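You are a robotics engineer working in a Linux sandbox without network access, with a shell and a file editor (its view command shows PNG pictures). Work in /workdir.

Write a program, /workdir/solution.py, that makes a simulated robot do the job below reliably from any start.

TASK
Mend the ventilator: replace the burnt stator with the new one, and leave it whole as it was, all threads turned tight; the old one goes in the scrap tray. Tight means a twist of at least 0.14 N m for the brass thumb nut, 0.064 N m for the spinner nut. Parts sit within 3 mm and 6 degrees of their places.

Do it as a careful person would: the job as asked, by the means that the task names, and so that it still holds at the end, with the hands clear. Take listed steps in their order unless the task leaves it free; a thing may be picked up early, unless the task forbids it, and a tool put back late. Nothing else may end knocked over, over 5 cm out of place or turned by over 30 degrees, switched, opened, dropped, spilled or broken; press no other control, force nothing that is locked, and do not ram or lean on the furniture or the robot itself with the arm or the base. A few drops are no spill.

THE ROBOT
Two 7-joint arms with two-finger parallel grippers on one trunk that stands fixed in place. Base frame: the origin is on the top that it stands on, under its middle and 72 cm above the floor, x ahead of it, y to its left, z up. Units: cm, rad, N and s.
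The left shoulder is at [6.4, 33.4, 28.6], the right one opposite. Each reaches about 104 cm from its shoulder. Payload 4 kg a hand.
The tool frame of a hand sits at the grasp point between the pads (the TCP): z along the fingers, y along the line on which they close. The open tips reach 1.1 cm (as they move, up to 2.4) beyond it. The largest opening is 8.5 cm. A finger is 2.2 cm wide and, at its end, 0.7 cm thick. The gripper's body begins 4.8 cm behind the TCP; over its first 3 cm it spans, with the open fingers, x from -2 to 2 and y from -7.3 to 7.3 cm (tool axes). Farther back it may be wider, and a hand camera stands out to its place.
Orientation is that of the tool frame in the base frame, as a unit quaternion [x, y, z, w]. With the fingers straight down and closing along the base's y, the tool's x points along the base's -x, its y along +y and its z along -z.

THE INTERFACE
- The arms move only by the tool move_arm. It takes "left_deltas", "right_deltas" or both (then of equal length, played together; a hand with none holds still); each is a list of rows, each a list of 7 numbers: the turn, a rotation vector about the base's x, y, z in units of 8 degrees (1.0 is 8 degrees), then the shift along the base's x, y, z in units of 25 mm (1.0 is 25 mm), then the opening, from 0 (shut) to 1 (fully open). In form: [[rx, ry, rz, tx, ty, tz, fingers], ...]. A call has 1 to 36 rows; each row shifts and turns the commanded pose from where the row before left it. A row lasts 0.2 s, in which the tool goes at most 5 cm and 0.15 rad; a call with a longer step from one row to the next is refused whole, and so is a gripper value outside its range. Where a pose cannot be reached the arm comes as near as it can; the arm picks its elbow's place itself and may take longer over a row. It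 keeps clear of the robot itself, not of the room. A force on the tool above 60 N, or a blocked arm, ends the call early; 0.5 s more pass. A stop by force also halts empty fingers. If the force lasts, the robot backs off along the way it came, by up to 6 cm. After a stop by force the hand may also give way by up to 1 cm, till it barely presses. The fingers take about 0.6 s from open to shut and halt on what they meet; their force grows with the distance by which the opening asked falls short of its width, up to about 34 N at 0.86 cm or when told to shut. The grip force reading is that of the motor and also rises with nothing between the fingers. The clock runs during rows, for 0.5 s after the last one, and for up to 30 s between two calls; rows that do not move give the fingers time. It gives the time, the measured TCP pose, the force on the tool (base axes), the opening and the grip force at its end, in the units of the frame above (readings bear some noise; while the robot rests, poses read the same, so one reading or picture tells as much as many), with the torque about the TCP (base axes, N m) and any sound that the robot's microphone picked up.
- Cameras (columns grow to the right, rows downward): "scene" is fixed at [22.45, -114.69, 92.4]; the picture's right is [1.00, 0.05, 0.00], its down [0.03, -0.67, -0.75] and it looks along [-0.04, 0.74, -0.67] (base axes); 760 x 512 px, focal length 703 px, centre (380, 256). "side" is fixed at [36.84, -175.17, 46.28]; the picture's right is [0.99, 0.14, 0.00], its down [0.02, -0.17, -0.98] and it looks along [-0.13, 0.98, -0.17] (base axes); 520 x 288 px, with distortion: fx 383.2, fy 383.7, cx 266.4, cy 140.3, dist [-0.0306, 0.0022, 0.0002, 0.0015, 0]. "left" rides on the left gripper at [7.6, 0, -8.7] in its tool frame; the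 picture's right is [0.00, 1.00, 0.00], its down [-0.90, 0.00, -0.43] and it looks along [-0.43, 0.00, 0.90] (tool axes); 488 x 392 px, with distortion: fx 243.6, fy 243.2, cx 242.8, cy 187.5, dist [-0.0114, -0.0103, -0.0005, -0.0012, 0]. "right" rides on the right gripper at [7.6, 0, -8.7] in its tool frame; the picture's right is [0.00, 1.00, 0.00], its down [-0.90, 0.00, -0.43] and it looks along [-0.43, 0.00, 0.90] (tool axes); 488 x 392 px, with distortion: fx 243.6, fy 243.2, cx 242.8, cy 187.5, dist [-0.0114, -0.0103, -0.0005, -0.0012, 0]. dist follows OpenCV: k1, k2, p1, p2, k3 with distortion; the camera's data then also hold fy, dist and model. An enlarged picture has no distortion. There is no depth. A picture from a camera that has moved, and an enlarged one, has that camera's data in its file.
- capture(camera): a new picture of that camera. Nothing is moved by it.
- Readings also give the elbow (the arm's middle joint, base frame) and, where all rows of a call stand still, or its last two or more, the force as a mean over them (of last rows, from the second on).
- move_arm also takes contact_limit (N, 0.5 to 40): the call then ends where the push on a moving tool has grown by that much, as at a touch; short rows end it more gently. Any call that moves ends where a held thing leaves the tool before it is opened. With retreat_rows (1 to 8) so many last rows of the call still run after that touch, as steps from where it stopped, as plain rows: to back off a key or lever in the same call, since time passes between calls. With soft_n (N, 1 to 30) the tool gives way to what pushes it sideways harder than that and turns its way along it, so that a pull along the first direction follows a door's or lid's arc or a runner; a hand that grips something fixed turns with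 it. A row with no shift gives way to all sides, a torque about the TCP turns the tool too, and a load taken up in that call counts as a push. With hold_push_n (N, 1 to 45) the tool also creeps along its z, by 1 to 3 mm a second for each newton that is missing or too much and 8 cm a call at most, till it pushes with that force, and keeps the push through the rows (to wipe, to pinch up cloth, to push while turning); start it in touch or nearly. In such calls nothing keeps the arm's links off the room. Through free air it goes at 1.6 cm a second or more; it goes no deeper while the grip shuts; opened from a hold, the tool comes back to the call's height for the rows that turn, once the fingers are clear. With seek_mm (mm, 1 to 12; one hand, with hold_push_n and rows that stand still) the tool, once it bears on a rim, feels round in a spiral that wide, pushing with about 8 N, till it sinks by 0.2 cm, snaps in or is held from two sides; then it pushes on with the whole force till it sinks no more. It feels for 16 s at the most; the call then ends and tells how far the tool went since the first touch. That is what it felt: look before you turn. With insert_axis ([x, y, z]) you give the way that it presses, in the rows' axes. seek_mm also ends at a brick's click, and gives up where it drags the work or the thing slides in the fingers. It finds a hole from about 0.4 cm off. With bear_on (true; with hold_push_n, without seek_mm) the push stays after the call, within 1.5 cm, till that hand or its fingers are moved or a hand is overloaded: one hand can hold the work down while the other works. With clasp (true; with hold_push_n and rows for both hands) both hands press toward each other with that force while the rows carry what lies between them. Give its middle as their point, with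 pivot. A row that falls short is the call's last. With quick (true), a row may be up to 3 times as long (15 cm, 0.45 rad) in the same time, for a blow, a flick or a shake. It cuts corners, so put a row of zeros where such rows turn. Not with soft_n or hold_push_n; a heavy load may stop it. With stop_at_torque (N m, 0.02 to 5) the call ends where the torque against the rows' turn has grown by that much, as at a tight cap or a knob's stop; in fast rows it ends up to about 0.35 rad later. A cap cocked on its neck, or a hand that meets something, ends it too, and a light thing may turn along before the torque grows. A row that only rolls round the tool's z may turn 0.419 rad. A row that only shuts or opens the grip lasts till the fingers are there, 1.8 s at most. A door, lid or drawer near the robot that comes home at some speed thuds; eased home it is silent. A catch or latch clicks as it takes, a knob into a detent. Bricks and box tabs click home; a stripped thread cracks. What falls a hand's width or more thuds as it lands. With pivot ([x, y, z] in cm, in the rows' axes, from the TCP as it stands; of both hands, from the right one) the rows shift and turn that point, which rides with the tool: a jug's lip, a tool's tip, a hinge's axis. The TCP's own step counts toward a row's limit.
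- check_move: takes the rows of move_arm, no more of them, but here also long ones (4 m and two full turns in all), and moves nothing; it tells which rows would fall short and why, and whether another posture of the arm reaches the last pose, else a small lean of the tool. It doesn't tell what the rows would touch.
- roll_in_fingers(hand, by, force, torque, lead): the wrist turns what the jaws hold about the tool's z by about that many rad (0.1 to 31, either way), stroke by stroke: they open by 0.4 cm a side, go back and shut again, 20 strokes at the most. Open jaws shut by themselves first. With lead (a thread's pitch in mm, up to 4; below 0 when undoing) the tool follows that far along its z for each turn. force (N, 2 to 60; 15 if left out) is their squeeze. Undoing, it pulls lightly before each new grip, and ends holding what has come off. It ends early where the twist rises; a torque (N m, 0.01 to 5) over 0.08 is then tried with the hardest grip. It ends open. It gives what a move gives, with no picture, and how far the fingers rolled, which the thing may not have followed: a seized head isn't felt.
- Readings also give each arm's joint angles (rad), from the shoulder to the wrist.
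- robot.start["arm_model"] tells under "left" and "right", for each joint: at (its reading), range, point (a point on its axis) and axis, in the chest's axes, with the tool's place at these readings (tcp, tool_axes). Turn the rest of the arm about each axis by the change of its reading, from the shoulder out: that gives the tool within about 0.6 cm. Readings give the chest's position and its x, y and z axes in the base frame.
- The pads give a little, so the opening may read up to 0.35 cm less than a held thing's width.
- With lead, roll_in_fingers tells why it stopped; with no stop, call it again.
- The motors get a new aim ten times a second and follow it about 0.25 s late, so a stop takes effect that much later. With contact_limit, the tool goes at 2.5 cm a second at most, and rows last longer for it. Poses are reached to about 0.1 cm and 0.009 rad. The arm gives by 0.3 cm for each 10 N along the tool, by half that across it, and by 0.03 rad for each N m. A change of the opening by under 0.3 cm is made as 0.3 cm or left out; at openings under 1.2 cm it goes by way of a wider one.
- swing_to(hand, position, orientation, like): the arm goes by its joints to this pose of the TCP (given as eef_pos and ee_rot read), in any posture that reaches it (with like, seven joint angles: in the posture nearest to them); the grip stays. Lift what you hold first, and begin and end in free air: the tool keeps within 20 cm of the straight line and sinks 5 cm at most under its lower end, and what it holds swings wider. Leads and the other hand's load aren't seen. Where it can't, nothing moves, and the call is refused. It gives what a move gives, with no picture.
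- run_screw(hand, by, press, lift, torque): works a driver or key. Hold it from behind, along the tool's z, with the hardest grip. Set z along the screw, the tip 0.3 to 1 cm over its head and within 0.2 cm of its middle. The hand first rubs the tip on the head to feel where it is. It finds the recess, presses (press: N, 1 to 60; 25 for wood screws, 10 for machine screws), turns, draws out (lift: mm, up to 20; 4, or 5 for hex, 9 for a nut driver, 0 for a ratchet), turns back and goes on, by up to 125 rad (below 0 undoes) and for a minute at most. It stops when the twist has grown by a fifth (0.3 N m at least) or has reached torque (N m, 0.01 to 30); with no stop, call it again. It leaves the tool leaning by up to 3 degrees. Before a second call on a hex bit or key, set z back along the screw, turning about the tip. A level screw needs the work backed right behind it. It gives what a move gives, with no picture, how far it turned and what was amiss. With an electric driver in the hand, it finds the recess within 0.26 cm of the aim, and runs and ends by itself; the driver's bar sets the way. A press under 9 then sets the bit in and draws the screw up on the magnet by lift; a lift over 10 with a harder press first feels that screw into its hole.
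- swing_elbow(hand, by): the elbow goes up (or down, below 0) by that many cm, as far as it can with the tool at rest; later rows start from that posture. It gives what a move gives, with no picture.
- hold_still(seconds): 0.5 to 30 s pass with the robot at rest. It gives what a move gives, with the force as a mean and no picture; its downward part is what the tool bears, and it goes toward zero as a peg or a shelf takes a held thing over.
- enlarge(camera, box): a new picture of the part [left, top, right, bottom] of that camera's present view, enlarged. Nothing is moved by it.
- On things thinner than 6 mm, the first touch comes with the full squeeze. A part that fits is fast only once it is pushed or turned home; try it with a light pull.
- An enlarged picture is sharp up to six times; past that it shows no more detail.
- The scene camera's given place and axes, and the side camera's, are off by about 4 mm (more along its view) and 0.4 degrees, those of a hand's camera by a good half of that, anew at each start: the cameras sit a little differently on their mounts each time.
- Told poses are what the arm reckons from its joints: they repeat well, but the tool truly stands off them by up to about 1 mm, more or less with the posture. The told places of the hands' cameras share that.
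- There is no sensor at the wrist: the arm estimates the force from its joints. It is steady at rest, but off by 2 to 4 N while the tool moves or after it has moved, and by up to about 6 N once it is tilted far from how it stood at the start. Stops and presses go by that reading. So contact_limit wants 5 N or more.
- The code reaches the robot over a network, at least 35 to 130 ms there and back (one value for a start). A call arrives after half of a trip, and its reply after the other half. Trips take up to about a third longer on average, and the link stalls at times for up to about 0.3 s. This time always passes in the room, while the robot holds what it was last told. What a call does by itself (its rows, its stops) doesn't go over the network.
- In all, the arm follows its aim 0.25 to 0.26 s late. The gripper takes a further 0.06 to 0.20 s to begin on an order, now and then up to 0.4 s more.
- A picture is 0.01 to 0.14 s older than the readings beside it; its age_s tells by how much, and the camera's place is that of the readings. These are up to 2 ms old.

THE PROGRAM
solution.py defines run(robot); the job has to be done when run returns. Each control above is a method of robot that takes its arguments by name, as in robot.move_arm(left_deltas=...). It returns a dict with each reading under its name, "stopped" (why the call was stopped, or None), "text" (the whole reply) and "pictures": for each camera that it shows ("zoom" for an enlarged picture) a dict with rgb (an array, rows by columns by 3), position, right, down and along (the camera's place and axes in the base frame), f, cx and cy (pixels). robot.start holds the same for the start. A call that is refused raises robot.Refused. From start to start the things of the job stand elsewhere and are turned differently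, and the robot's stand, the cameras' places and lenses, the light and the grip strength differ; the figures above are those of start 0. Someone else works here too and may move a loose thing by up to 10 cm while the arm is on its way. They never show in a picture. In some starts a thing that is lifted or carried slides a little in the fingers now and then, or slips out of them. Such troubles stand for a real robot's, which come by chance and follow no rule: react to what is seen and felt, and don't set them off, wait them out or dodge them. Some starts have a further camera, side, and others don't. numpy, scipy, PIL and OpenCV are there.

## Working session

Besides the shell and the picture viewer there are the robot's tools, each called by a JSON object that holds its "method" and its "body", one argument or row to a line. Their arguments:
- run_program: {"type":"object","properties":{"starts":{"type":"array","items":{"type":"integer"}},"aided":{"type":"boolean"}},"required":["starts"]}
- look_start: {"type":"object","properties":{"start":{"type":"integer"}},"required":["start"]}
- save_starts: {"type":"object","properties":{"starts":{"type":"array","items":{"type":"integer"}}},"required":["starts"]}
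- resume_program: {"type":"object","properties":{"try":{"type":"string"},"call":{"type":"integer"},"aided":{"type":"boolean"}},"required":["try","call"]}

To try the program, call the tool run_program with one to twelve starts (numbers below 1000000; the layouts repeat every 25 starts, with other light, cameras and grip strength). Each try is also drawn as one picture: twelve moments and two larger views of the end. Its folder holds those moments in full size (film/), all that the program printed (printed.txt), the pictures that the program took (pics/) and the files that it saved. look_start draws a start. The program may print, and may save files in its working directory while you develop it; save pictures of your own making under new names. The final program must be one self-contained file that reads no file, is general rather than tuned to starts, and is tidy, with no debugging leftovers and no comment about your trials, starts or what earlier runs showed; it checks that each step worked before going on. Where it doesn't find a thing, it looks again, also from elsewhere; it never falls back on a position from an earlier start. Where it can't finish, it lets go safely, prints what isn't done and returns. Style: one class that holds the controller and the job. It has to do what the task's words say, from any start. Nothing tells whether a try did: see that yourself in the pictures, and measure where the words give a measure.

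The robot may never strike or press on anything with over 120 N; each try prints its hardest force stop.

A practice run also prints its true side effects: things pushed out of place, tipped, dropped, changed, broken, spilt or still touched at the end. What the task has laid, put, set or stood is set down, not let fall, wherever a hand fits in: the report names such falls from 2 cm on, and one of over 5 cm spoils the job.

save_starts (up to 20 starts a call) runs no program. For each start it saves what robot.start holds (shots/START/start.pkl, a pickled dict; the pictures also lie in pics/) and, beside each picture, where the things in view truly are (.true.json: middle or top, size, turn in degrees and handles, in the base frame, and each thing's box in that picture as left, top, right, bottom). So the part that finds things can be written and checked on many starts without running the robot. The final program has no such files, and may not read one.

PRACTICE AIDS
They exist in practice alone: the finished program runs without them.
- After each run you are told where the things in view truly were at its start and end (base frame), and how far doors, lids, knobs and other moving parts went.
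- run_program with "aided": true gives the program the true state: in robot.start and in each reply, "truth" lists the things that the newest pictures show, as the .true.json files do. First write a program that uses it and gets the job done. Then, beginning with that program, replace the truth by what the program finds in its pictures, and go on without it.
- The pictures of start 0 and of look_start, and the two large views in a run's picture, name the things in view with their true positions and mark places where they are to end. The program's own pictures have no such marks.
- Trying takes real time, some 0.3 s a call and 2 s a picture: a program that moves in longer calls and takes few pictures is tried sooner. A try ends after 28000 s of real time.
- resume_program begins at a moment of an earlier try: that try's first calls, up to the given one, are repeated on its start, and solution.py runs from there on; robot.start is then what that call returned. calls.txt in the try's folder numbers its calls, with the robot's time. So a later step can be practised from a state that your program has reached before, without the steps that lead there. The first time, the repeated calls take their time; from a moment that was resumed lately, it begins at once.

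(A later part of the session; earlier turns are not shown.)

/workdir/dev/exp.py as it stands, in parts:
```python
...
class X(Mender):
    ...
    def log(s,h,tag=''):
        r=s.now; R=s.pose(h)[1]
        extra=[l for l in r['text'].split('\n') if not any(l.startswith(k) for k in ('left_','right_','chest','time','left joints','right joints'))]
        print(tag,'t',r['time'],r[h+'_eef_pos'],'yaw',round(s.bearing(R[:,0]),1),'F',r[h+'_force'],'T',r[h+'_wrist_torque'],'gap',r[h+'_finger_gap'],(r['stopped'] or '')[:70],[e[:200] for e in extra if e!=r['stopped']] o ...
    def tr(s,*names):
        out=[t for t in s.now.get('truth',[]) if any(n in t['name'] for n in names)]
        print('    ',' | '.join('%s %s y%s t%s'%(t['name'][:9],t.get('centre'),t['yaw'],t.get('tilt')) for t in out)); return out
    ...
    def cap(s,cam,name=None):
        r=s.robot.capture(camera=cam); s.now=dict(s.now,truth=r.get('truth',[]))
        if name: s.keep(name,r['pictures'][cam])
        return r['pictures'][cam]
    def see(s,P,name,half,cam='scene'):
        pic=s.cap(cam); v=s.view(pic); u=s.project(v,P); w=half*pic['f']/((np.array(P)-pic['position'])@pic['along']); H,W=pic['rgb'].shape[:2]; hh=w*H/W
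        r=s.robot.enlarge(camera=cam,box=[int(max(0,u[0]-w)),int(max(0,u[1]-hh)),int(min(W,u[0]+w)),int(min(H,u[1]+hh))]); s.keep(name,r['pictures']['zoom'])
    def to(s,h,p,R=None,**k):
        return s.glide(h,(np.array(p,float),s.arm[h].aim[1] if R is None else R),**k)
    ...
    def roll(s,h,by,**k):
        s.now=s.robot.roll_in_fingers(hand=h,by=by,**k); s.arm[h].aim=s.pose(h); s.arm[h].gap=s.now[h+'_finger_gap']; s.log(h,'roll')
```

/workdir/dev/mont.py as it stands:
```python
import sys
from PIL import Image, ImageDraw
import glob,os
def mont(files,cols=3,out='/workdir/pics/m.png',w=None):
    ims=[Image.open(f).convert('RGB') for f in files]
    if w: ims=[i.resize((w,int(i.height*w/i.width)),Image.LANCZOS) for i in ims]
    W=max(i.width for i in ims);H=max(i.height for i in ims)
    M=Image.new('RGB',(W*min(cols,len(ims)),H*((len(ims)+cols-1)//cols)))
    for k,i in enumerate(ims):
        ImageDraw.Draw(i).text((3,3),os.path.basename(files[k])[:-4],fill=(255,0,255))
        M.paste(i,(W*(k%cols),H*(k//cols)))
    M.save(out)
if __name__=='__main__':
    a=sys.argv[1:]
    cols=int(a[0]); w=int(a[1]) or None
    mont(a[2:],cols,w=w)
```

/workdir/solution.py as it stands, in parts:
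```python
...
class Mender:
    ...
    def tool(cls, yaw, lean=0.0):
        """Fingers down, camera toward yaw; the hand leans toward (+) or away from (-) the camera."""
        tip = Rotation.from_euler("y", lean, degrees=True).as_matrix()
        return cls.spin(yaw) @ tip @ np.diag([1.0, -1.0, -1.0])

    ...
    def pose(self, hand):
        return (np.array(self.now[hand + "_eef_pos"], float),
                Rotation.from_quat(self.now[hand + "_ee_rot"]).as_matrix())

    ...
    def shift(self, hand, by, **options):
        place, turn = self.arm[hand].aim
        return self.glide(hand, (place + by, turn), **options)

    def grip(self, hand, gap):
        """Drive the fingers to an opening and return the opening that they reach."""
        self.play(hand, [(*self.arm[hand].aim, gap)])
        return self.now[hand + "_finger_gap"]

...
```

{"method": "resume_program", "body": {
  "try": "014_start8",
  "call": 207,
  "aided": true
}}

```text
start 8: the program ran to its end; ended at 749 s after 67 calls; force stops 0; side effects: none; picture: runs/017_start8/film.png
truly, at the start (base frame, cm): rear motor shell middle [14.2, -10.0, 5.0], turned 90.0 degrees; new stator middle [18.9, -30.2, 2.2], turned 135.0 degrees; front motor shell middle [14.2, -10.0, 7.0], turned 90.0 degrees; fan impeller middle [14.6, -9.5, 12.1], turned 90.0 degrees; dust collar middle [14.2, -10.0, 9.5], turned 90.0 degrees; brass thumb nut middle [17.1, -12.9, 8.3], turned 90.0 degrees; spinner nut middle [14.2, -10.0, 15.0], turned 90.0 degrees; burnt stator middle [14.2, -10.0, 4.3], turned 90.0 degrees; scrap tray top [15.7, 19.0, 0.4], turned -90.0 degrees
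truly, at the end (base frame, cm): rear motor shell middle [14.2, -10.0, 5.0], turned 90.0 degrees; new stator middle [14.2, -10.0, 4.3], turned 180.0 degrees; cage rotor middle [14.2, -10.0, 7.6], turned 127.0 degrees; front motor shell middle [14.5, 3.4, 1.8], turned 90.0 degrees; fan impeller middle [17.2, 19.2, 4.0], turned 126.0 degrees; dust collar middle [20.0, 3.9, 0.7], turned 91.0 degrees; brass thumb nut middle [24.0, -2.1, 0.9], turned -178.0 degrees; brass thumb nut middle [23.9, -7.9, 0.9], turned 171.0 degrees; spinner nut middle [26.1, 3.0, 1.2], turned 88.0 degrees; burnt stator middle [20.2, -45.0, 2.2], turned 90.0 degrees; scrap tray top [15.7, 19.0, 0.4], turned -90.0 degrees; scrap tray middle [15.7, 19.0, 1.3], turned 90.0 degrees
4.2, -10.0, 5.0] y90.0 t0 | new stato [14.3, -10.0, 4.3] y180.0 t0 | cage roto [14.2, -10.0, 7.6] y127.0 t0
     rear moto [14.2, -10.0, 5.0] y90.0 t0 | new stato [14.2, -10.0, 10.1] y180.0 t0 | cage roto [14.2, -10.0, 7.6] y127.0 t0
ins [0.2 0.  0. ] t 722.2 [16.13, -10.02, 5.46] yaw 180.0 F [1.4, -1.9, -1.5] T [-0.07, 0.04, 0.0] gap 7.41 stopped in row 21 (right hand): the force on the tool changed by as mu 
     rear moto [14.3, -10.0, 5.0] y90.0 t0 | new stato [14.3, -10.0, 4.3] y180.0 t0 | cage roto [14.3, -10.0, 7.6] y127.0 t0
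     rear moto [14.3, -10.0, 5.0] y90.0 t0 | new stato [14.4, -10.0, 10.1] y180.0 t0 | cage roto [14.3, -10.0, 7.6] y127.0 t0
ins [0.  0.2 0. ] t 729.6 [16.01, -9.85, 7.61] yaw -179.7 F [1.1, -1.5, -4.2] T [-0.07, -0.21, 0.05] gap 7.41 stopped in row 14 (right hand): the force on the tool changed by as mu 
     rear moto [14.2, -9.9, 5.0] y90.0 t0 | new stato [14.2, -9.9, 6.4] y180.0 t1 | cage roto [14.2, -9.9, 7.6] y127.0 t0
     rear moto [14.2, -9.9, 5.0] y90.0 t0 | new stato [14.3, -9.8, 10.1] y180.0 t1 | cage roto [14.2, -9.9, 7.6] y127.0 t0
ins [-0.3  0.   0. ] t 734.1 [15.72, -10.01, 10.89] yaw -179.7 F [2.2, -2.2, -2.0] T [0.13, -0.12, -0.21] gap 7.41 stopped in row 4 (right hand): the force on the tool changed by as muc 
     rear moto [14.2, -9.9, 5.0] y90.0 t0 | new stato [13.9, -10.0, 9.7] y180.0 t0 | cage roto [14.2, -9.9, 7.6] y127.0 t0
     rear moto [14.2, -9.9, 5.0] y90.0 t0 | new stato [13.9, -10.1, 10.0] y180.0 t1 | cage roto [14.2, -9.9, 7.6] y127.0 t0
ins [ 0.  -0.4  0. ] t 737.3 [16.0, -10.43, 10.84] yaw -179.6 F [0.1, -1.5, -1.6] T [0.0, -0.41, -0.14] gap 7.41 stopped in row 3 (right hand): the force on the tool changed by as muc 
     rear moto [14.2, -9.9, 5.0] y90.0 t0 | new stato [14.2, -10.4, 9.7] y180.0 t0 | cage roto [14.2, -9.9, 7.6] y127.0 t0
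     rear moto [14.2, -9.9, 5.0] y90.0 t0 | new stato [14.2, -10.5, 10.0] y180.0 t1 | cage roto [14.2, -9.9, 7.6] y127.0 t0
ins [0 0 0] t 744.0 [15.97, -10.03, 5.5] yaw 180.0 F [0.5, -2.0, -0.9] T [0.05, -0.37, 0.0] gap 7.41 stopped in row 21 (right hand): the force on the tool changed by as mu 
     rear moto [14.2, -10.0, 5.0] y90.0 t0 | new stato [14.2, -10.0, 4.3] y180.0 t0 | cage roto [14.2, -10.0, 7.6] y127.0 t0
     rear moto [14.2, -10.0, 5.0] y90.0 t0 | new stato [14.2, -10.0, 4.3] y180.0 t0 | cage roto [14.2, -10.0, 7.6] y127.0 t0 | front mot [14.5, 3.4, 1.8] y90.0 t0 | brass thu [24.0, -2.1, 0.9] y-178.0 t0 | brass thu [23.9, -7.9, 0.9] y171.0 t0
```

```bash
cd /workdir && head -n 28 runs/017_start8/printed.txt | cut -c1-190;  python3 dev/mont.py 4 488 runs/017_start8/c[0-3].png runs/017_start8/a[3-6].png runs/017_start8/b[0234].png
```

```text
swing [ True] [0.283, 0.752, -0.094, 1.461, -0.29, 1.92, 2.798]
at old t 675.7 [15.93, -10.01, 5.19] yaw 180.0 F [2.3, -0.1, 1.9] T [-0.03, 0.02, 0.17] gap 8.51  
gripped t 677.0 [15.97, -10.0, 5.22] yaw -179.9 F [2.2, -0.2, 2.6] T [0.04, -0.03, 0.12] gap 7.41  
     rear moto [14.2, -10.0, 5.0] y90.0 t0 | cage roto [14.2, -10.0, 7.6] y127.0 t0 | burnt sta [14.2, -10.0, 4.3] y90.0 t0
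lift t 678.0 [15.94, -10.01, 5.69] yaw -179.9 F [-0.4, -1.8, -3.6] T [0.02, -0.27, -0.16] gap 7.41  
     rear moto [14.2, -10.0, 5.0] y90.0 t0 | cage roto [14.2, -10.0, 7.6] y126.0 t0 | burnt sta [14.2, -10.0, 4.8] y90.0 t0
lift t 679.4 [15.96, -9.97, 6.71] yaw -179.9 F [-0.8, -0.8, -7.4] T [-0.08, 0.08, -0.05] gap 7.41  
     rear moto [14.2, -10.0, 5.0] y90.0 t0 | cage roto [14.2, -10.0, 7.6] y126.0 t0 | burnt sta [14.2, -10.0, 5.8] y90.0 t0
lift t 681.0 [15.98, -9.97, 8.19] yaw -179.9 F [0.8, -1.6, -4.4] T [-0.02, -0.13, -0.15] gap 7.41  
     rear moto [14.2, -10.0, 5.0] y90.0 t0 | cage roto [14.2, -10.0, 7.6] y126.0 t0 | burnt sta [14.3, -10.0, 7.3] y90.0 t0
lift t 683.5 [15.99, -9.99, 10.76] yaw -179.9 F [-0.5, -0.3, -5.8] T [-0.04, -0.08, -0.06] gap 7.41  
     rear moto [14.3, -10.0, 5.0] y90.0 t0 | cage roto [14.2, -10.0, 7.6] y126.0 t0 | burnt sta [14.3, -10.0, 9.9] y90.0 t0
lift t 684.9 [16.01, -10.08, 18.32] yaw -179.9 F [0.1, -1.1, -5.2] T [-0.06, -0.05, -0.15] gap 7.41  
     rear moto [14.3, -10.0, 5.0] y90.0 t0 | cage roto [14.2, -10.0, 7.6] y126.0 t0 | burnt sta [14.3, -10.1, 17.4] y90.0 t0
old down t 691.3 [21.97, -44.99, 3.07] yaw 180.0 F [2.5, 0.7, -3.4] T [-0.28, -0.03, 0.23] gap 7.41 stopped in row 8 (right hand): the force on the tool changed by as muc 
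     new stato [18.9, -30.2, 2.2] y135.0 t0
at new t 699.0 [20.24, -31.51, 2.97] yaw 134.9 F [0.7, -1.4, 0.8] T [-0.05, -0.11, 0.29] gap 8.51  
gripped t 700.3 [20.24, -31.51, 2.96] yaw 134.9 F [0.7, -3.0, 1.1] T [0.03, 0.02, 0.23] gap 7.41  
lifted t 703.1 [20.23, -31.5, 18.03] yaw 135.0 F [0.1, -0.4, -7.8] T [0.07, 0.02, 0.04] gap 7.41  
     new stato [18.9, -30.2, 17.2] y135.0 t0
     rear moto [14.3, -10.0, 5.0] y90.0 t0 | new stato [14.2, -10.0, 17.0] y180.0 t4 | cage roto [14.2, -10.0, 7.6] y126.0 t0
     rear moto [14.3, -10.0, 5.0] y90.0 t0 | new stato [14.2, -10.1, 9.9] y180.0 t4 | cage roto [14.2, -10.0, 7.6] y126.0 t0
ins [0 0 0] t 713.3 [16.1, -10.02, 5.46] yaw 179.9 F [2.1, -0.4, 0.2] T [-0.16, -0.36, 0.26] gap 7.41 stopped in row 21 (right hand): the force on the tool changed by as mu 
     rear moto [14.2, -10.0, 5.0] y90.0 t0 | new stato [14.3, -10.0, 4.3] y180.0 t0 | cage roto [14.2, -10.0, 7.6] y127.0 t0
     rear moto [14.2, -10.0, 5.0] y90.0 t0 | new stato [14.2, -10.0, 10.1] y180.0 t0 | cage roto [14.2, -10.0, 7.6] y127.0 t0
ins [0.2 0.  0. ] t 722.2 [16.13, -10.02, 5.46] yaw 180.0 F [1.4, -1.9, -1.5] T [-0.07, 0.04, 0.0] gap 7.41 stopped in row 21 (right hand): the force on the tool changed by as mu 
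     rear moto [14.3, -10.0, 5.0] y90.0 t0 | new stato [14.3, -10.0, 4.3] y180.0 t0 | cage roto [14.3, -10.0, 7.6] y127.0 t0
     rear moto [14.3, -10.0, 5.0] y90.0 t0 | new stato [14.4, -10.0, 10.1] y180.0 t0 | cage roto [14.3, -10.0, 7.6] y127.0 t0
```

View /workdir/pics/m.png

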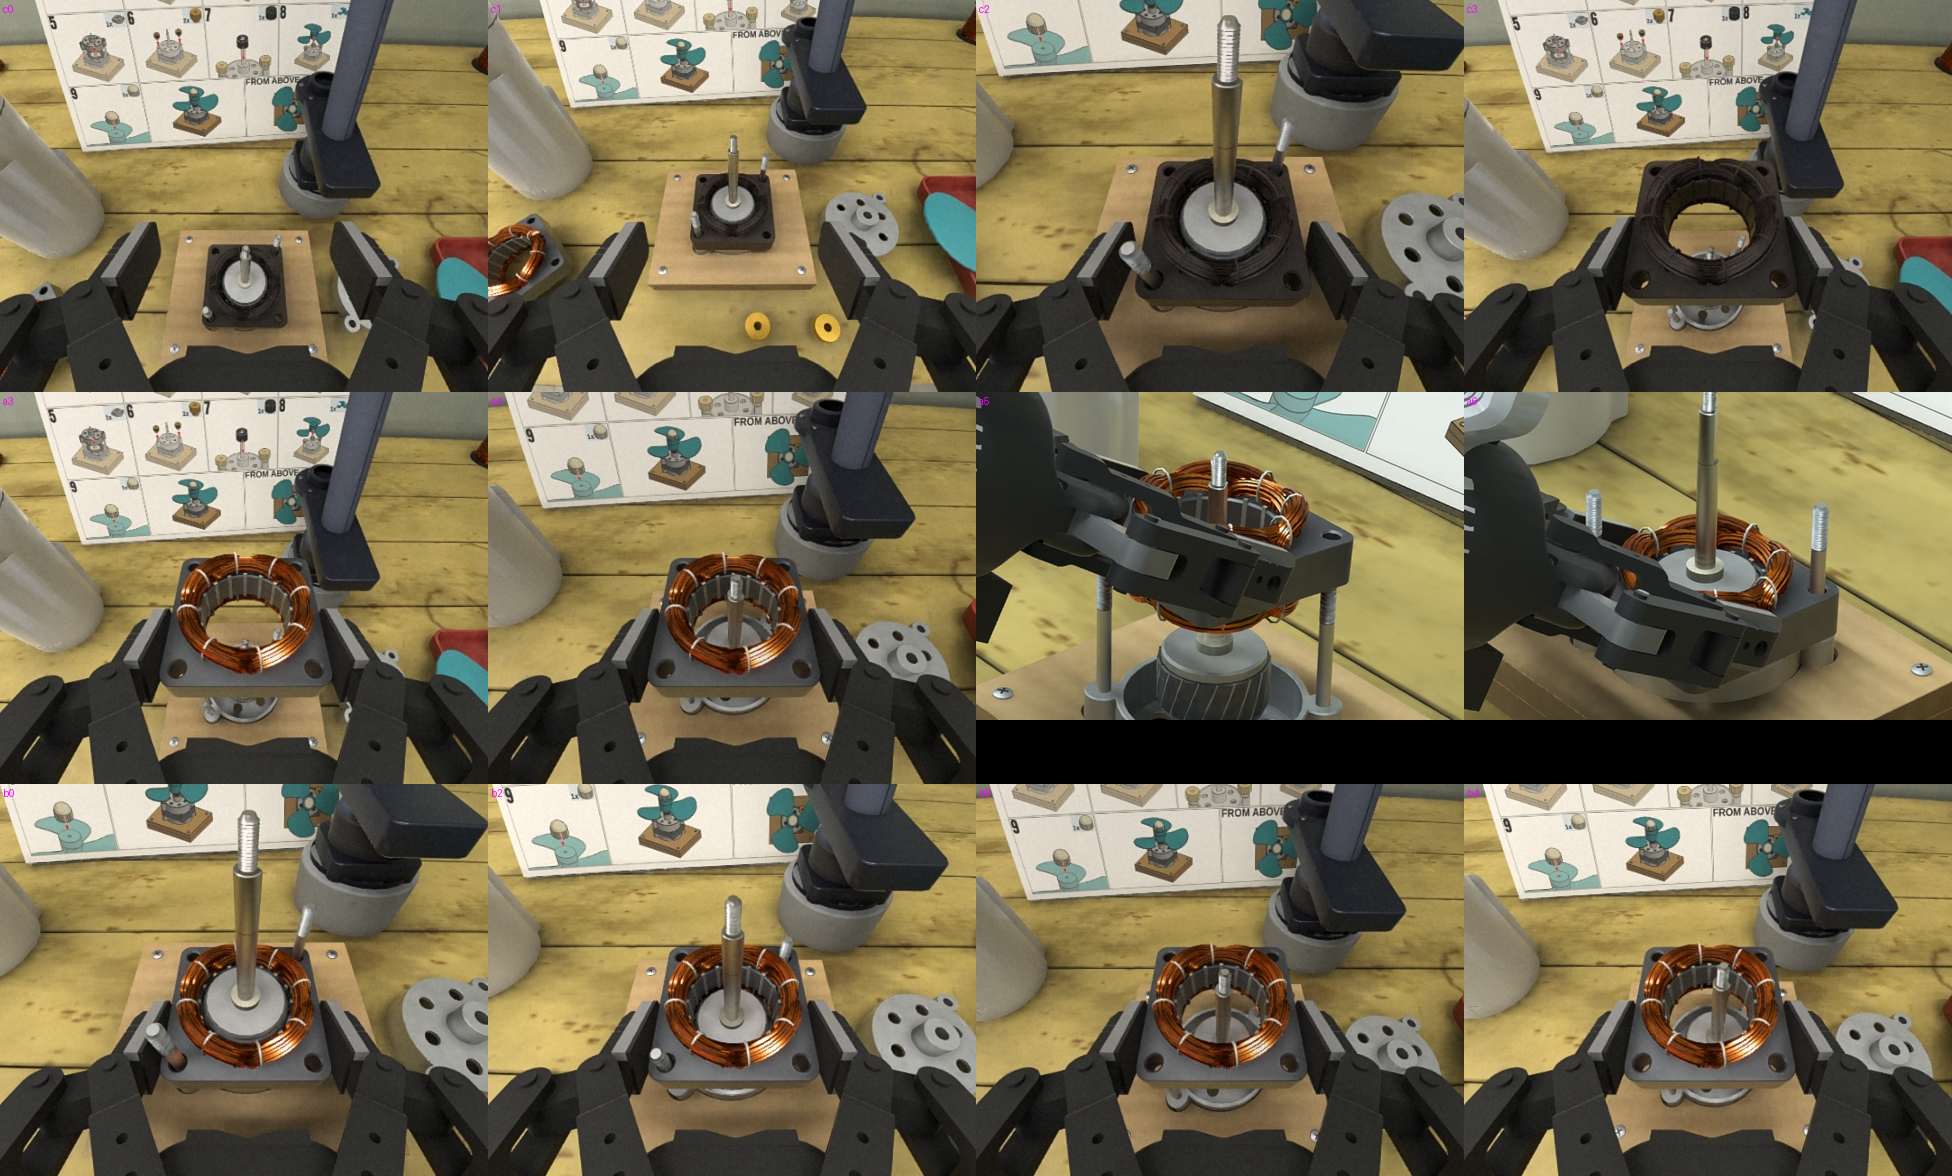

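```bash
cd /workdir && cat >> dev/exp.py <<'EOF'
    def strokes(s,h,n,sign,op,cl,dz,**k):
        rows=[]
        for i in range(n):
            rows+=[[0,0,0,0,0,0,cl/8.5]]+[[0,0,sign*2.99,0,0,dz/2.5/4/n,cl/8.5]]*4+[[0,0,0,0,0,0,op/8.5]]+[[0,0,-sign*2.99,0,0,0,op/8.5]]*4
        s.now=s.robot.move_arm(**{h+'_deltas':rows},**k); s.arm[h].aim=(s.arm[h].aim[0]+s.UP*dz,s.arm[h].aim[1]); s.arm[h].gap=op
        if s.now['stopped']: s.arm[h].aim=s.pose(h)
        s.log(h,'strokes')
EOF
cat > dev/e2.py <<'EOF'
def run(robot):
    m=X(robot); l,r='left','right'; F=np.array([14.2,-10,0]); U=m.UP
    m.arm[l].gap=8.5; m.arm[r].gap=8.5
    S=np.array([14.5,3.45,0]); R=m.tool(45)
    m.to(l,S+U*20,R,gap=3.6); m.to(l,S+U*7); m.to(l,S+U*5.27,stride=0.5); m.grip(l,0.8); m.log(l,'shell'); m.to(l,S+U*20.5); m.cap(l,'s0'); m.tr('front')
    m.to(l,F+U*20.5); m.cap(l,'s1'); m.tr('front')
    for k,d in enumerate([(0.15,0),(0,-0.25),(-0.35,0),(0,0)]):
        d=np.r_[d,0]
        m.to(l,F+d+U*19.5); m.to(l,F+d+U*9.7,stride=0.4,contact_limit=6); m.log(l,'ins %s'%d); m.cap(l,'s%d'%(k+2)); m.tr('front','rear','rotor')
        if k<3: m.to(l,np.r_[m.arm[l].aim[0][:2],19.5],stride=0.6); m.tr('front','rear','rotor')
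    m.grip(l,3.6); m.to(l,F+U*18); m.tr('front','rear','rotor')
    A=F+[2.93,-2.93,0]; N=np.array([23.95,-7.9,0]); R=m.tool(-45)
    m.to(l,N+U*18,R,gap=3.4); m.to(l,N+U*5); m.to(l,N+U*3.12,stride=0.5); m.grip(l,0.8); m.log(l,'nut'); m.to(l,N+U*15); m.cap(l,'n0')
    m.to(l,A+U*15); m.to(l,A+U*12.6);  m.cap(l,'n1'); m.see(A+U*9,'n2',3); m.tr('thumb')
    for k,d in enumerate([(0.15,0),(0,0.25),(0,-0.35),(0,0)]):
        d=np.r_[d,0]
        m.to(l,A+d+U*12.4); m.to(l,A+d+U*10.6,stride=0.15,contact_limit=5); m.log(l,'ins %s'%d); m.tr('thumb','rear')
        if k<3: m.to(l,np.r_[m.arm[l].aim[0][:2],12.4],stride=0.5)
    m.see(A+U*9,'n3',3)
    m.grip(l,2.9); m.to(l,np.r_[A[:2],11.05],m.tool(3)); m.tr('thumb'); m.see(A+U*9,'n4',3)
    for i in range(6):
        m.strokes(l,3,-1,2.85,1.6,-0.075); m.tr('thumb')
    m.see(A+U*9,'n5',3)
    for i in range(4):
        m.to(l,np.r_[A[:2],10.55],m.tool(0),gap=2.9)
        m.roll(l,1.5,force=15,torque=0.2,lead=1.0); m.tr('thumb')
        if m.now['stopped']: break
    m.see(A+U*9,'n6',3)
    m.shift(l,U*8)
EOF
cat src/*.py dev/exp.py dev/e2.py > solution.py && tail -n 1 runs/017_start8/calls.txt
```

```text
274 749.2 s capture
```

{"method": "resume_program", "body": {
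  "try": "017_start8",
  "call": 274,
  "aided": true
}}

```text
start 8: the program ran to its end; ended at 930 s after 72 calls; force stops 0; side effects: none; picture: runs/018_start8/film.png
truly, at the start (base frame, cm): rear motor shell middle [14.2, -10.0, 5.0], turned 90.0 degrees; new stator middle [18.9, -30.2, 2.2], turned 135.0 degrees; front motor shell middle [14.2, -10.0, 7.0], turned 90.0 degrees; fan impeller middle [14.6, -9.5, 12.1], turned 90.0 degrees; dust collar middle [14.2, -10.0, 9.5], turned 90.0 degrees; brass thumb nut middle [17.1, -12.9, 8.3], turned 90.0 degrees; spinner nut middle [14.2, -10.0, 15.0], turned 90.0 degrees; burnt stator middle [14.2, -10.0, 4.3], turned 90.0 degrees; scrap tray top [15.7, 19.0, 0.4], turned -90.0 degrees
truly, at the end (base frame, cm): rear motor shell middle [14.2, -10.0, 5.0], turned 90.0 degrees; new stator middle [14.2, -10.0, 4.3], turned 180.0 degrees; cage rotor middle [14.2, -9.9, 7.6], turned 126.0 degrees; front motor shell middle [14.2, -9.9, 7.0], turned 90.0 degrees; fan impeller middle [17.2, 19.2, 4.0], turned 126.0 degrees; dust collar middle [20.0, 3.9, 0.7], turned 91.0 degrees; brass thumb nut middle [24.0, -2.1, 0.9], turned -178.0 degrees; brass thumb nut middle [17.2, -12.9, 8.3], turned -41.0 degrees; spinner nut middle [26.1, 3.0, 1.2], turned 88.0 degrees; burnt stator middle [20.2, -45.0, 2.2], turned 90.0 degrees; scrap tray top [15.7, 19.0, 0.4], turned -90.0 degrees; leaflet middle [-18.1, -15.5, 13.3], turned 95.0 degrees; scrap tray middle [15.7, 19.0, 1.3], turned 90.0 degrees
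[14.2, -10.0, 5.0] y90.0 t0 | brass thu [24.0, -2.1, 0.9] y-178.0 t0 | brass thu [17.2, -13.2, 9.7] y172.0 t1
ins [0 0 0] t 821.0 [17.2, -12.96, 11.09] yaw -45.0 F [1.9, -1.9, -1.0] T [0.2, -0.02, -0.21] gap 2.16 stopped in row 13 (left hand): the force on the tool changed by as muc 
     rear moto [14.2, -10.0, 5.0] y90.0 t0 | brass thu [24.0, -2.1, 0.9] y-178.0 t0 | brass thu [17.2, -12.9, 8.9] y173.0 t0
     brass thu [24.0, -2.1, 0.9] y-178.0 t0 | brass thu [17.2, -12.9, 8.9] y173.0 t0
strokes t 835.6 [17.18, -12.97, 10.99] yaw 3.2 F [0.7, -0.6, -0.4] T [0.06, -0.13, -0.13] gap 2.88  
     brass thu [24.0, -2.1, 0.9] y-178.0 t0 | brass thu [17.2, -12.9, 8.8] y-108.0 t0
strokes t 846.3 [17.16, -12.88, 10.85] yaw 3.0 F [0.4, -1.7, -0.3] T [0.13, -0.11, -0.04] gap 2.88  
     brass thu [24.0, -2.1, 0.9] y-178.0 t0 | brass thu [17.2, -12.9, 8.7] y-19.0 t0
strokes t 857.1 [17.14, -12.94, 10.65] yaw 3.0 F [1.0, -2.0, -1.6] T [0.29, -0.09, -0.13] gap 2.81  
     brass thu [24.0, -2.1, 0.9] y-178.0 t0 | brass thu [17.2, -12.9, 8.7] y61.0 t0
strokes t 867.8 [17.13, -12.92, 10.59] yaw 3.3 F [1.0, -3.8, 0.0] T [0.6, -0.08, -0.21] gap 2.81  
     brass thu [24.0, -2.1, 0.9] y-178.0 t0 | brass thu [17.2, -12.9, 8.6] y148.0 t0
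strokes t 878.5 [17.19, -12.94, 10.45] yaw 3.3 F [-1.6, -2.8, -0.3] T [0.35, -0.31, -0.2] gap 2.83  
     brass thu [24.0, -2.1, 0.9] y-178.0 t0 | brass thu [17.2, -12.9, 8.5] y-138.0 t0
strokes t 888.9 [17.19, -12.94, 10.4] yaw 3.2 F [0.0, -0.1, 0.4] T [-0.03, -0.15, -0.14] gap 2.88  
     brass thu [24.0, -2.1, 0.9] y-178.0 t0 | brass thu [17.2, -12.9, 8.4] y-57.0 t0
roll t 897.8 [17.16, -12.92, 10.22] yaw -86.0 F [2.7, -1.5, -0.9] T [0.08, 0.22, -0.12] gap 3.24  ['fingers rolled: 1.501', 'strokes: 2']
     brass thu [24.0, -2.1, 0.9] y-178.0 t0 | brass thu [17.2, -12.9, 8.4] y-143.0 t0
roll t 907.7 [17.18, -12.98, 10.57] yaw -85.5 F [1.4, -1.9, 0.9] T [0.2, 0.19, -0.19] gap 3.29  ['fingers rolled: 1.501', 'strokes: 2']
     brass thu [24.0, -2.1, 0.9] y-178.0 t0 | brass thu [17.2, -12.9, 8.4] y131.0 t0
roll t 917.9 [17.18, -12.94, 10.55] yaw -86.4 F [1.2, -1.1, -0.4] T [0.16, 0.12, -0.18] gap 3.24  ['fingers rolled: 1.501', 'strokes: 2']
     brass thu [24.0, -2.1, 0.9] y-178.0 t0 | brass thu [17.2, -12.9, 8.4] y45.0 t0
roll t 928.6 [17.17, -12.96, 10.51] yaw -85.5 F [0.9, -1.0, -0.7] T [-0.01, 0.01, -0.15] gap 3.24  ['fingers rolled: 1.501', 'strokes: 2']
     brass thu [24.0, -2.1, 0.9] y-178.0 t0 | brass thu [17.2, -12.9, 8.3] y-41.0 t0
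```

```bash
cd /workdir && head -n 28 runs/018_start8/printed.txt | cut -c1-150;  python3 dev/mont.py 4 488 runs/018_start8/s[0125].png runs/018_start8/n[0-6].png; tail -n 2 runs/018_start8/calls.txt
```

```text
shell t 756.2 [14.54, 3.42, 5.33] yaw 44.9 F [0.3, -2.1, -0.5] T [0.32, -0.13, -0.23] gap 2.12  
     front mot [14.5, 3.4, 17.1] y90.0 t0
     front mot [14.3, -10.0, 17.0] y90.0 t0
ins [0.15 0.   0.  ] t 765.0 [14.39, -9.95, 14.02] yaw 45.0 F [-1.5, -1.1, -1.2] T [0.06, -0.22, -0.21] gap 2.12 stopped in row 16 (left hand): the fo
     rear moto [14.2, -10.0, 5.0] y90.0 t0 | cage roto [14.3, -10.0, 7.6] y126.0 t1 | front mot [14.4, -10.0, 10.5] y90.0 t1
     rear moto [14.2, -10.0, 5.0] y90.0 t0 | cage roto [14.2, -10.0, 7.6] y126.0 t0 | front mot [14.4, -9.9, 15.9] y90.0 t1
ins [ 0.   -0.25  0.  ] t 772.7 [14.24, -10.13, 13.97] yaw 44.9 F [1.6, -1.6, -4.5] T [0.05, 0.08, -0.2] gap 2.12 stopped in row 16 (left hand): the f
     rear moto [14.2, -10.0, 5.0] y90.0 t0 | cage roto [14.2, -10.1, 7.6] y126.0 t0 | front mot [14.2, -10.1, 10.5] y90.0 t1
     rear moto [14.2, -10.0, 5.0] y90.0 t0 | cage roto [14.2, -10.0, 7.6] y126.0 t0 | front mot [14.3, -10.2, 16.0] y90.0 t1
ins [-0.35  0.    0.  ] t 778.9 [13.96, -9.96, 16.86] yaw 44.9 F [1.1, -1.0, 1.6] T [0.12, -0.13, -0.05] gap 2.12 stopped in row 9 (left hand): the fo
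     rear moto [14.2, -10.0, 5.0] y90.0 t0 | cage roto [14.2, -10.0, 7.6] y126.0 t0 | front mot [14.0, -10.0, 13.4] y90.0 t1
     rear moto [14.2, -10.0, 5.0] y90.0 t0 | cage roto [14.2, -10.0, 7.6] y126.0 t0 | front mot [13.9, -9.9, 16.0] y90.0 t1
ins [0 0 0] t 787.7 [14.28, -9.98, 10.5] yaw 44.9 F [0.8, -0.7, -0.4] T [0.11, 0.07, -0.1] gap 2.12 stopped in row 25 (left hand): the force on the to
     rear moto [14.2, -10.0, 5.0] y90.0 t0 | cage roto [14.2, -10.0, 7.6] y126.0 t0 | front mot [14.3, -10.0, 7.0] y90.0 t0
     rear moto [14.2, -10.0, 5.0] y90.0 t0 | cage roto [14.2, -10.0, 7.6] y126.0 t0 | front mot [14.2, -10.0, 7.0] y90.0 t0
nut t 798.8 [23.97, -7.84, 3.1] yaw -45.0 F [0.2, -0.3, -1.4] T [0.06, -0.22, -0.05] gap 2.21  
     brass thu [24.0, -2.1, 0.9] y-178.0 t0 | brass thu [17.2, -12.8, 10.4] y171.0 t0
ins [0.15 0.   0.  ] t 808.2 [17.26, -12.98, 11.1] yaw -45.1 F [-0.8, -1.5, 1.6] T [-0.17, 0.09, 0.02] gap 2.16 stopped in row 12 (left hand): the for
     rear moto [14.2, -10.0, 5.0] y90.0 t0 | brass thu [24.0, -2.1, 0.9] y-178.0 t0 | brass thu [17.2, -12.9, 8.9] y172.0 t0
ins [0.   0.25 0.  ] t 812.2 [17.2, -12.63, 11.89] yaw -45.0 F [1.5, -0.7, 0.9] T [0.12, 0.04, -0.05] gap 2.16 stopped in row 6 (left hand): the force
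     rear moto [14.2, -10.0, 5.0] y90.0 t0 | brass thu [24.0, -2.1, 0.9] y-178.0 t0 | brass thu [17.2, -12.6, 9.7] y172.0 t1
ins [ 0.   -0.35  0.  ] t 816.0 [17.19, -13.26, 11.89] yaw -45.0 F [0.6, -0.5, -1.6] T [0.08, -0.02, -0.01] gap 2.16 stopped in row 7 (left hand): the
     rear moto [14.2, -10.0, 5.0] y90.0 t0 | brass thu [24.0, -2.1, 0.9] y-178.0 t0 | brass thu [17.2, -13.2, 9.7] y172.0 t1
ins [0 0 0] t 821.0 [17.2, -12.96, 11.09] yaw -45.0 F [1.9, -1.9, -1.0] T [0.2, -0.02, -0.21] gap 2.16 stopped in row 13 (left hand): the force on the
     rear moto [14.2, -10.0, 5.0] y90.0 t0 | brass thu [24.0, -2.1, 0.9] y-178.0 t0 | brass thu [17.2, -12.9, 8.9] y173.0 t0
     brass thu [24.0, -2.1, 0.9] y-178.0 t0 | brass thu [17.2, -12.9, 8.9] y173.0 t0
strokes t 835.6 [17.18, -12.97, 10.99] yaw 3.2 F [0.7, -0.6, -0.4] T [0.06, -0.13, -0.13] gap 2.88  
     brass thu [24.0, -2.1, 0.9] y-178.0 t0 | brass thu [17.2, -12.9, 8.8] y-108.0 t0
345 928.8 s enlarge
346 930.2 s move_arm
```

View /workdir/pics/m.png

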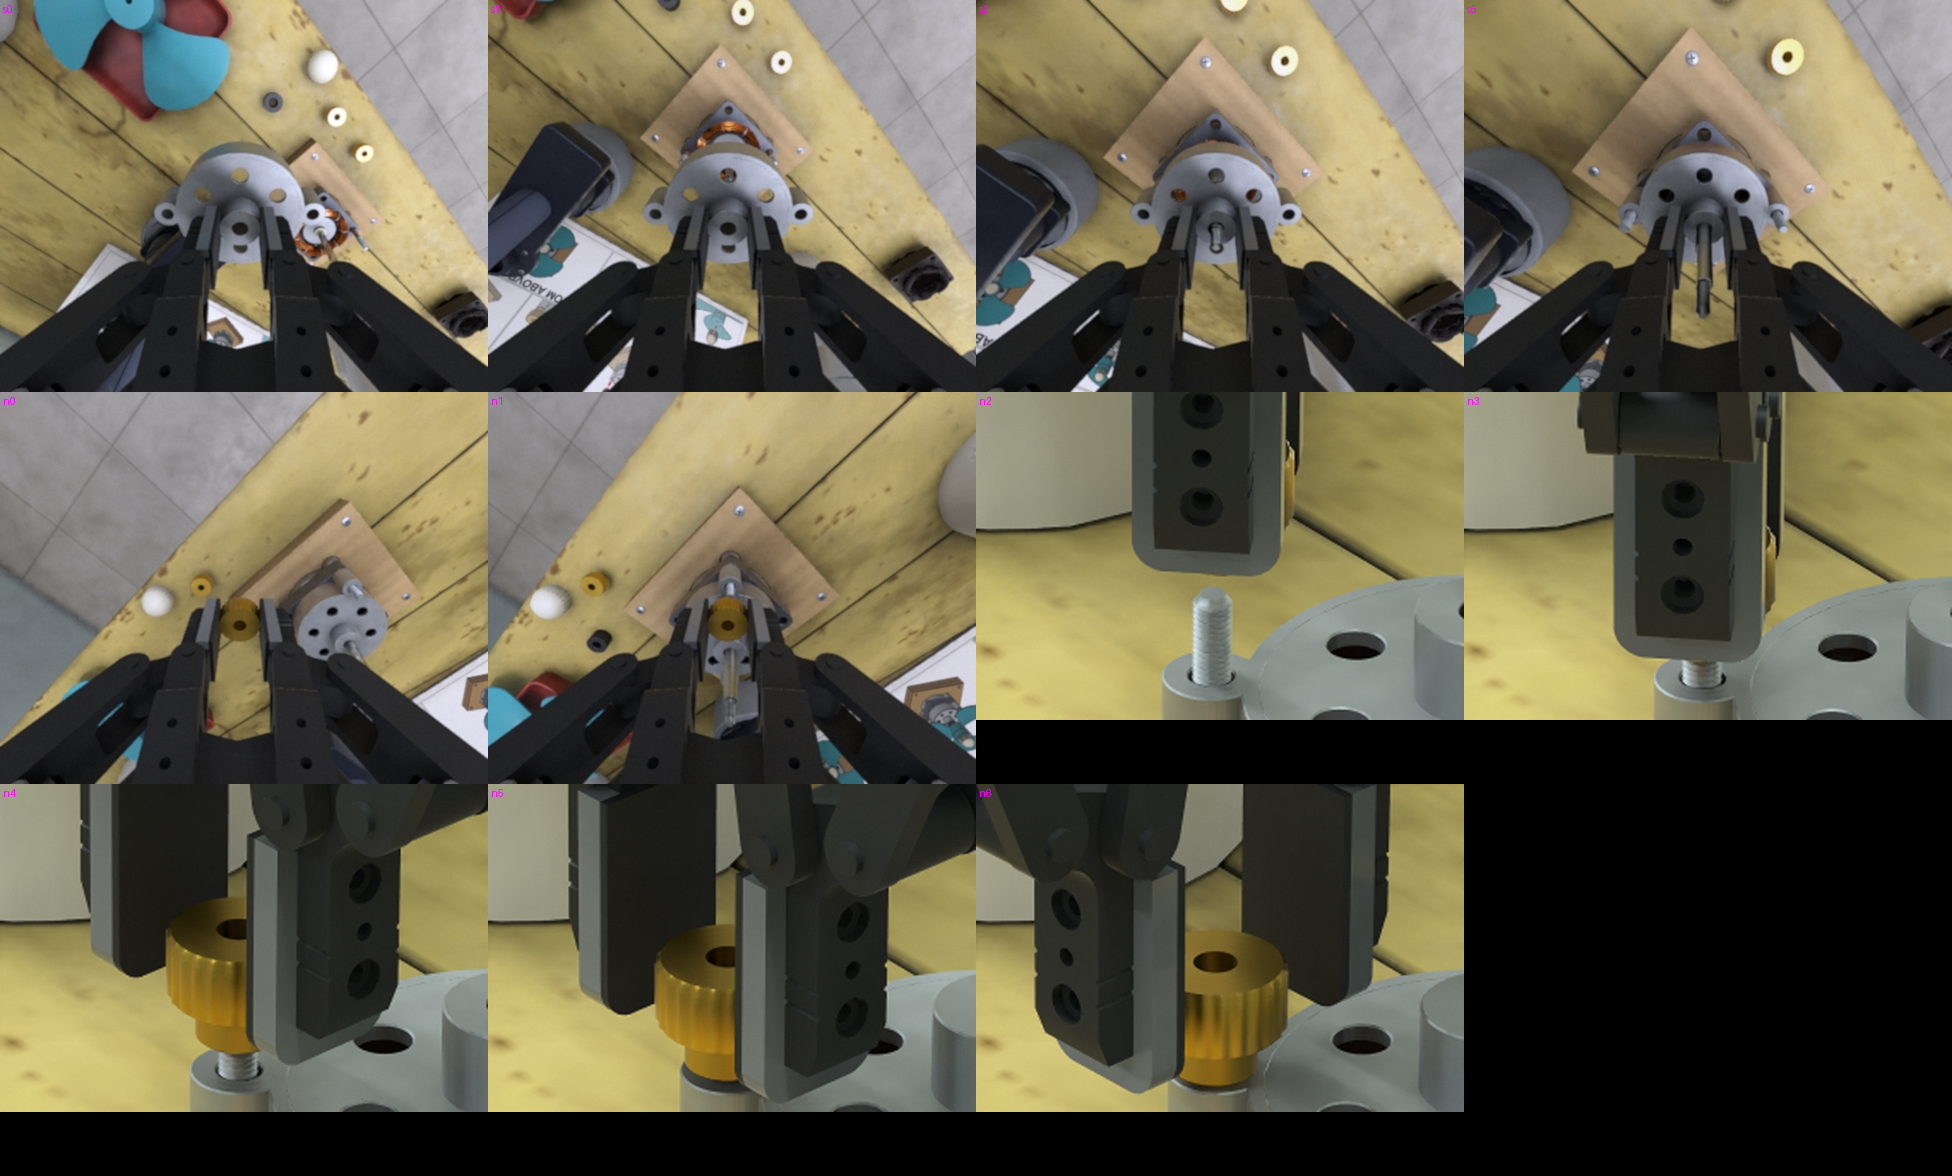

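```bash
cd /workdir && cat > dev/e3.py <<'EOF'
def run(robot):
    m=X(robot); l,r='left','right'; F=np.array([14.2,-10,0]); U=m.UP
    m.arm[l].gap=3.2; m.arm[r].gap=8.5
    A=F+[2.95,-2.93,0]
    for i in range(5):
        m.to(l,np.r_[A[:2],10.55],m.tool(0),gap=2.9)
        m.roll(l,1.5,force=15,torque=0.2,lead=1.0); m.tr('thumb','rear')
        if m.now['stopped']: break
    print(m.now['text'])
    for t in (0.2,0.3):
        m.to(l,np.r_[A[:2],10.55],m.tool(0),gap=2.9)
        m.roll(l,1.5,force=15,torque=t,lead=1.0); m.tr('thumb','rear')
    m.to(l,np.r_[A[:2],10.55],m.tool(-20),gap=2.9); m.grip(l,0.5); m.now=robot.hold_still(seconds=0.6); m.log(l,'hold')
    for k in range(1,13):
        m.to(l,np.r_[A[:2],10.55],m.tool(-20-4*k)); m.log(l,'twist'); m.tr('thumb','rear')
    m.grip(l,2.9); m.tr('thumb','rear'); m.shift(l,U*9)
    C=np.array([20,3.9,0]); R=m.tool(-45)
    m.to(l,C+U*19,R,gap=3.3); m.to(l,C+U*5); m.to(l,C+U*2.63,stride=0.5); m.grip(l,0.8); m.log(l,'collar'); m.to(l,C+U*18); m.cap(l,'k0')
    m.to(l,F+U*18); m.cap(l,'k1')
    for k,d in enumerate([(0.2,0),(0,-0.3),(0,0)]):
        d=np.r_[d,0]
        m.to(l,F+d+U*17); m.to(l,F+d+U*11,stride=0.4,contact_limit=5); m.log(l,'ins %s'%d); m.tr('collar','rotor')
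        if k<2: m.to(l,np.r_[m.arm[l].aim[0][:2],17],stride=0.8)
    m.grip(l,3.3); m.shift(l,U*9); m.cap(l,'k2'); m.tr('collar','rotor')
    m.to(l,F+[-7.6,0,20],m.tool(0),gap=8.5); m.see(F+U*12.5,'k3',2.5,l)
    m.to(l,[20,-25,28],m.tool(-45)); m.cap('scene'); m.tr('imp')
EOF
cat src/*.py dev/exp.py dev/e3.py > solution.py
```

```text
(no output)
```

{"method": "resume_program", "body": {
  "try": "018_start8",
  "call": 345,
  "aided": true
}}

```text
start 8: the program ran to its end; ended at 1031 s after 51 calls; force stops 0; side effects: none; picture: runs/019_start8/film.png
truly, at the start (base frame, cm): rear motor shell middle [14.2, -10.0, 5.0], turned 90.0 degrees; new stator middle [18.9, -30.2, 2.2], turned 135.0 degrees; front motor shell middle [14.2, -10.0, 7.0], turned 90.0 degrees; fan impeller middle [14.6, -9.5, 12.1], turned 90.0 degrees; dust collar middle [14.2, -10.0, 9.5], turned 90.0 degrees; brass thumb nut middle [17.1, -12.9, 8.3], turned 90.0 degrees; spinner nut middle [14.2, -10.0, 15.0], turned 90.0 degrees; burnt stator middle [14.2, -10.0, 4.3], turned 90.0 degrees; scrap tray top [15.7, 19.0, 0.4], turned -90.0 degrees
truly, at the end (base frame, cm): rear motor shell middle [14.2, -10.0, 5.0], turned 89.0 degrees; new stator middle [14.1, -10.0, 4.3], turned 179.0 degrees; cage rotor middle [14.2, -10.0, 7.6], turned 124.0 degrees; front motor shell middle [14.3, 3.3, 1.8], turned 78.0 degrees; fan impeller middle [17.2, 19.2, 4.0], turned 126.0 degrees; dust collar middle [19.9, 3.8, 0.7], turned 91.0 degrees; brass thumb nut middle [24.0, -2.1, 0.9], turned -178.0 degrees; brass thumb nut middle [17.1, -13.0, 8.3], turned 173.0 degrees; spinner nut middle [26.1, 3.0, 1.2], turned 88.0 degrees; burnt stator middle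 [20.2, -45.0, 2.2], turned 90.0 degrees; scrap tray top [15.7, 19.0, 0.4], turned -90.0 degrees; leaflet middle [-18.1, -15.5, 13.3], turned 95.0 degrees
rass thu [24.0, -2.1, 0.9] y-178.0 t0 | brass thu [17.1, -13.0, 8.3] y173.0 t0
twist t 995.9 [17.06, -12.92, 10.53] yaw -47.8 F [0.9, -0.9, -0.4] T [0.02, 0.0, 0.06] gap 2.16  
     rear moto [14.2, -10.0, 5.0] y89.0 t0 | brass thu [24.0, -2.1, 0.9] y-178.0 t0 | brass thu [17.1, -13.0, 8.3] y173.0 t0
twist t 996.7 [17.08, -12.94, 10.53] yaw -51.4 F [0.0, -2.4, 0.4] T [0.02, 0.01, 0.23] gap 2.12  
     rear moto [14.2, -10.0, 5.0] y89.0 t0 | brass thu [24.0, -2.1, 0.9] y-178.0 t0 | brass thu [17.1, -13.0, 8.3] y173.0 t0
twist t 997.5 [17.06, -12.91, 10.53] yaw -55.5 F [-0.9, 0.0, 1.3] T [-0.1, -0.18, 0.35] gap 2.16  
     rear moto [14.2, -10.0, 5.0] y89.0 t0 | brass thu [24.0, -2.1, 0.9] y-178.0 t0 | brass thu [17.1, -13.0, 8.3] y173.0 t0
twist t 998.3 [17.07, -12.93, 10.52] yaw -59.3 F [0.7, -1.4, -0.1] T [0.06, -0.08, 0.28] gap 2.16  
     rear moto [14.2, -10.0, 5.0] y89.0 t0 | brass thu [24.0, -2.1, 0.9] y-178.0 t0 | brass thu [17.1, -13.0, 8.3] y173.0 t0
twist t 999.1 [17.07, -12.92, 10.52] yaw -63.6 F [0.0, -1.2, -0.3] T [0.14, -0.11, 0.15] gap 2.21  
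     rear moto [14.2, -10.0, 5.0] y89.0 t0 | brass thu [24.0, -2.1, 0.9] y-178.0 t0 | brass thu [17.1, -13.0, 8.3] y173.0 t0
twist t 1000.0 [17.07, -12.93, 10.52] yaw -67.8 F [0.4, -0.8, -0.6] T [0.09, -0.09, -0.04] gap 2.21  
     rear moto [14.2, -10.0, 5.0] y89.0 t0 | brass thu [24.0, -2.1, 0.9] y-178.0 t0 | brass thu [17.1, -13.0, 8.3] y173.0 t0
     rear moto [14.2, -10.0, 5.0] y89.0 t0 | brass thu [24.0, -2.1, 0.9] y-178.0 t0 | brass thu [17.1, -13.0, 8.3] y173.0 t0
collar t 1008.6 [20.11, 3.87, 3.75] yaw -45.2 F [0.4, 3.9, 29.5] T [0.05, -0.25, -0.14] gap 1.73  
ins [0.2 0.  0. ] t 1014.6 [14.42, -10.05, 14.86] yaw -45.0 F [0.2, -2.6, -0.2] T [0.37, -0.06, -0.03] gap 0.85 stopped in row 7 (left hand): the force on the tool changed by as much 
     cage roto [14.2, -10.0, 7.6] y124.0 t0 | dust coll [19.9, 3.8, 0.7] y91.0 t0
ins [ 0.  -0.3  0. ] t 1018.7 [14.24, -10.34, 14.92] yaw -45.0 F [-1.1, -1.9, 1.6] T [0.39, -0.27, -0.15] gap 0.85 stopped in row 7 (left hand): the force on the tool changed by as much 
     cage roto [14.2, -10.0, 7.6] y124.0 t0 | dust coll [19.9, 3.8, 0.7] y91.0 t0
ins [0 0 0] t 1024.3 [14.2, -10.03, 10.94] yaw -45.2 F [-0.6, -1.7, -0.4] T [0.16, -0.28, -0.02] gap 0.85  
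     cage roto [14.2, -10.0, 7.6] y124.0 t0 | dust coll [19.9, 3.8, 0.7] y91.0 t0
     cage roto [14.2, -10.0, 7.6] y124.0 t0 | dust coll [19.9, 3.8, 0.7] y91.0 t0
     fan impel [17.2, 19.2, 4.0] y126.0 t1
```

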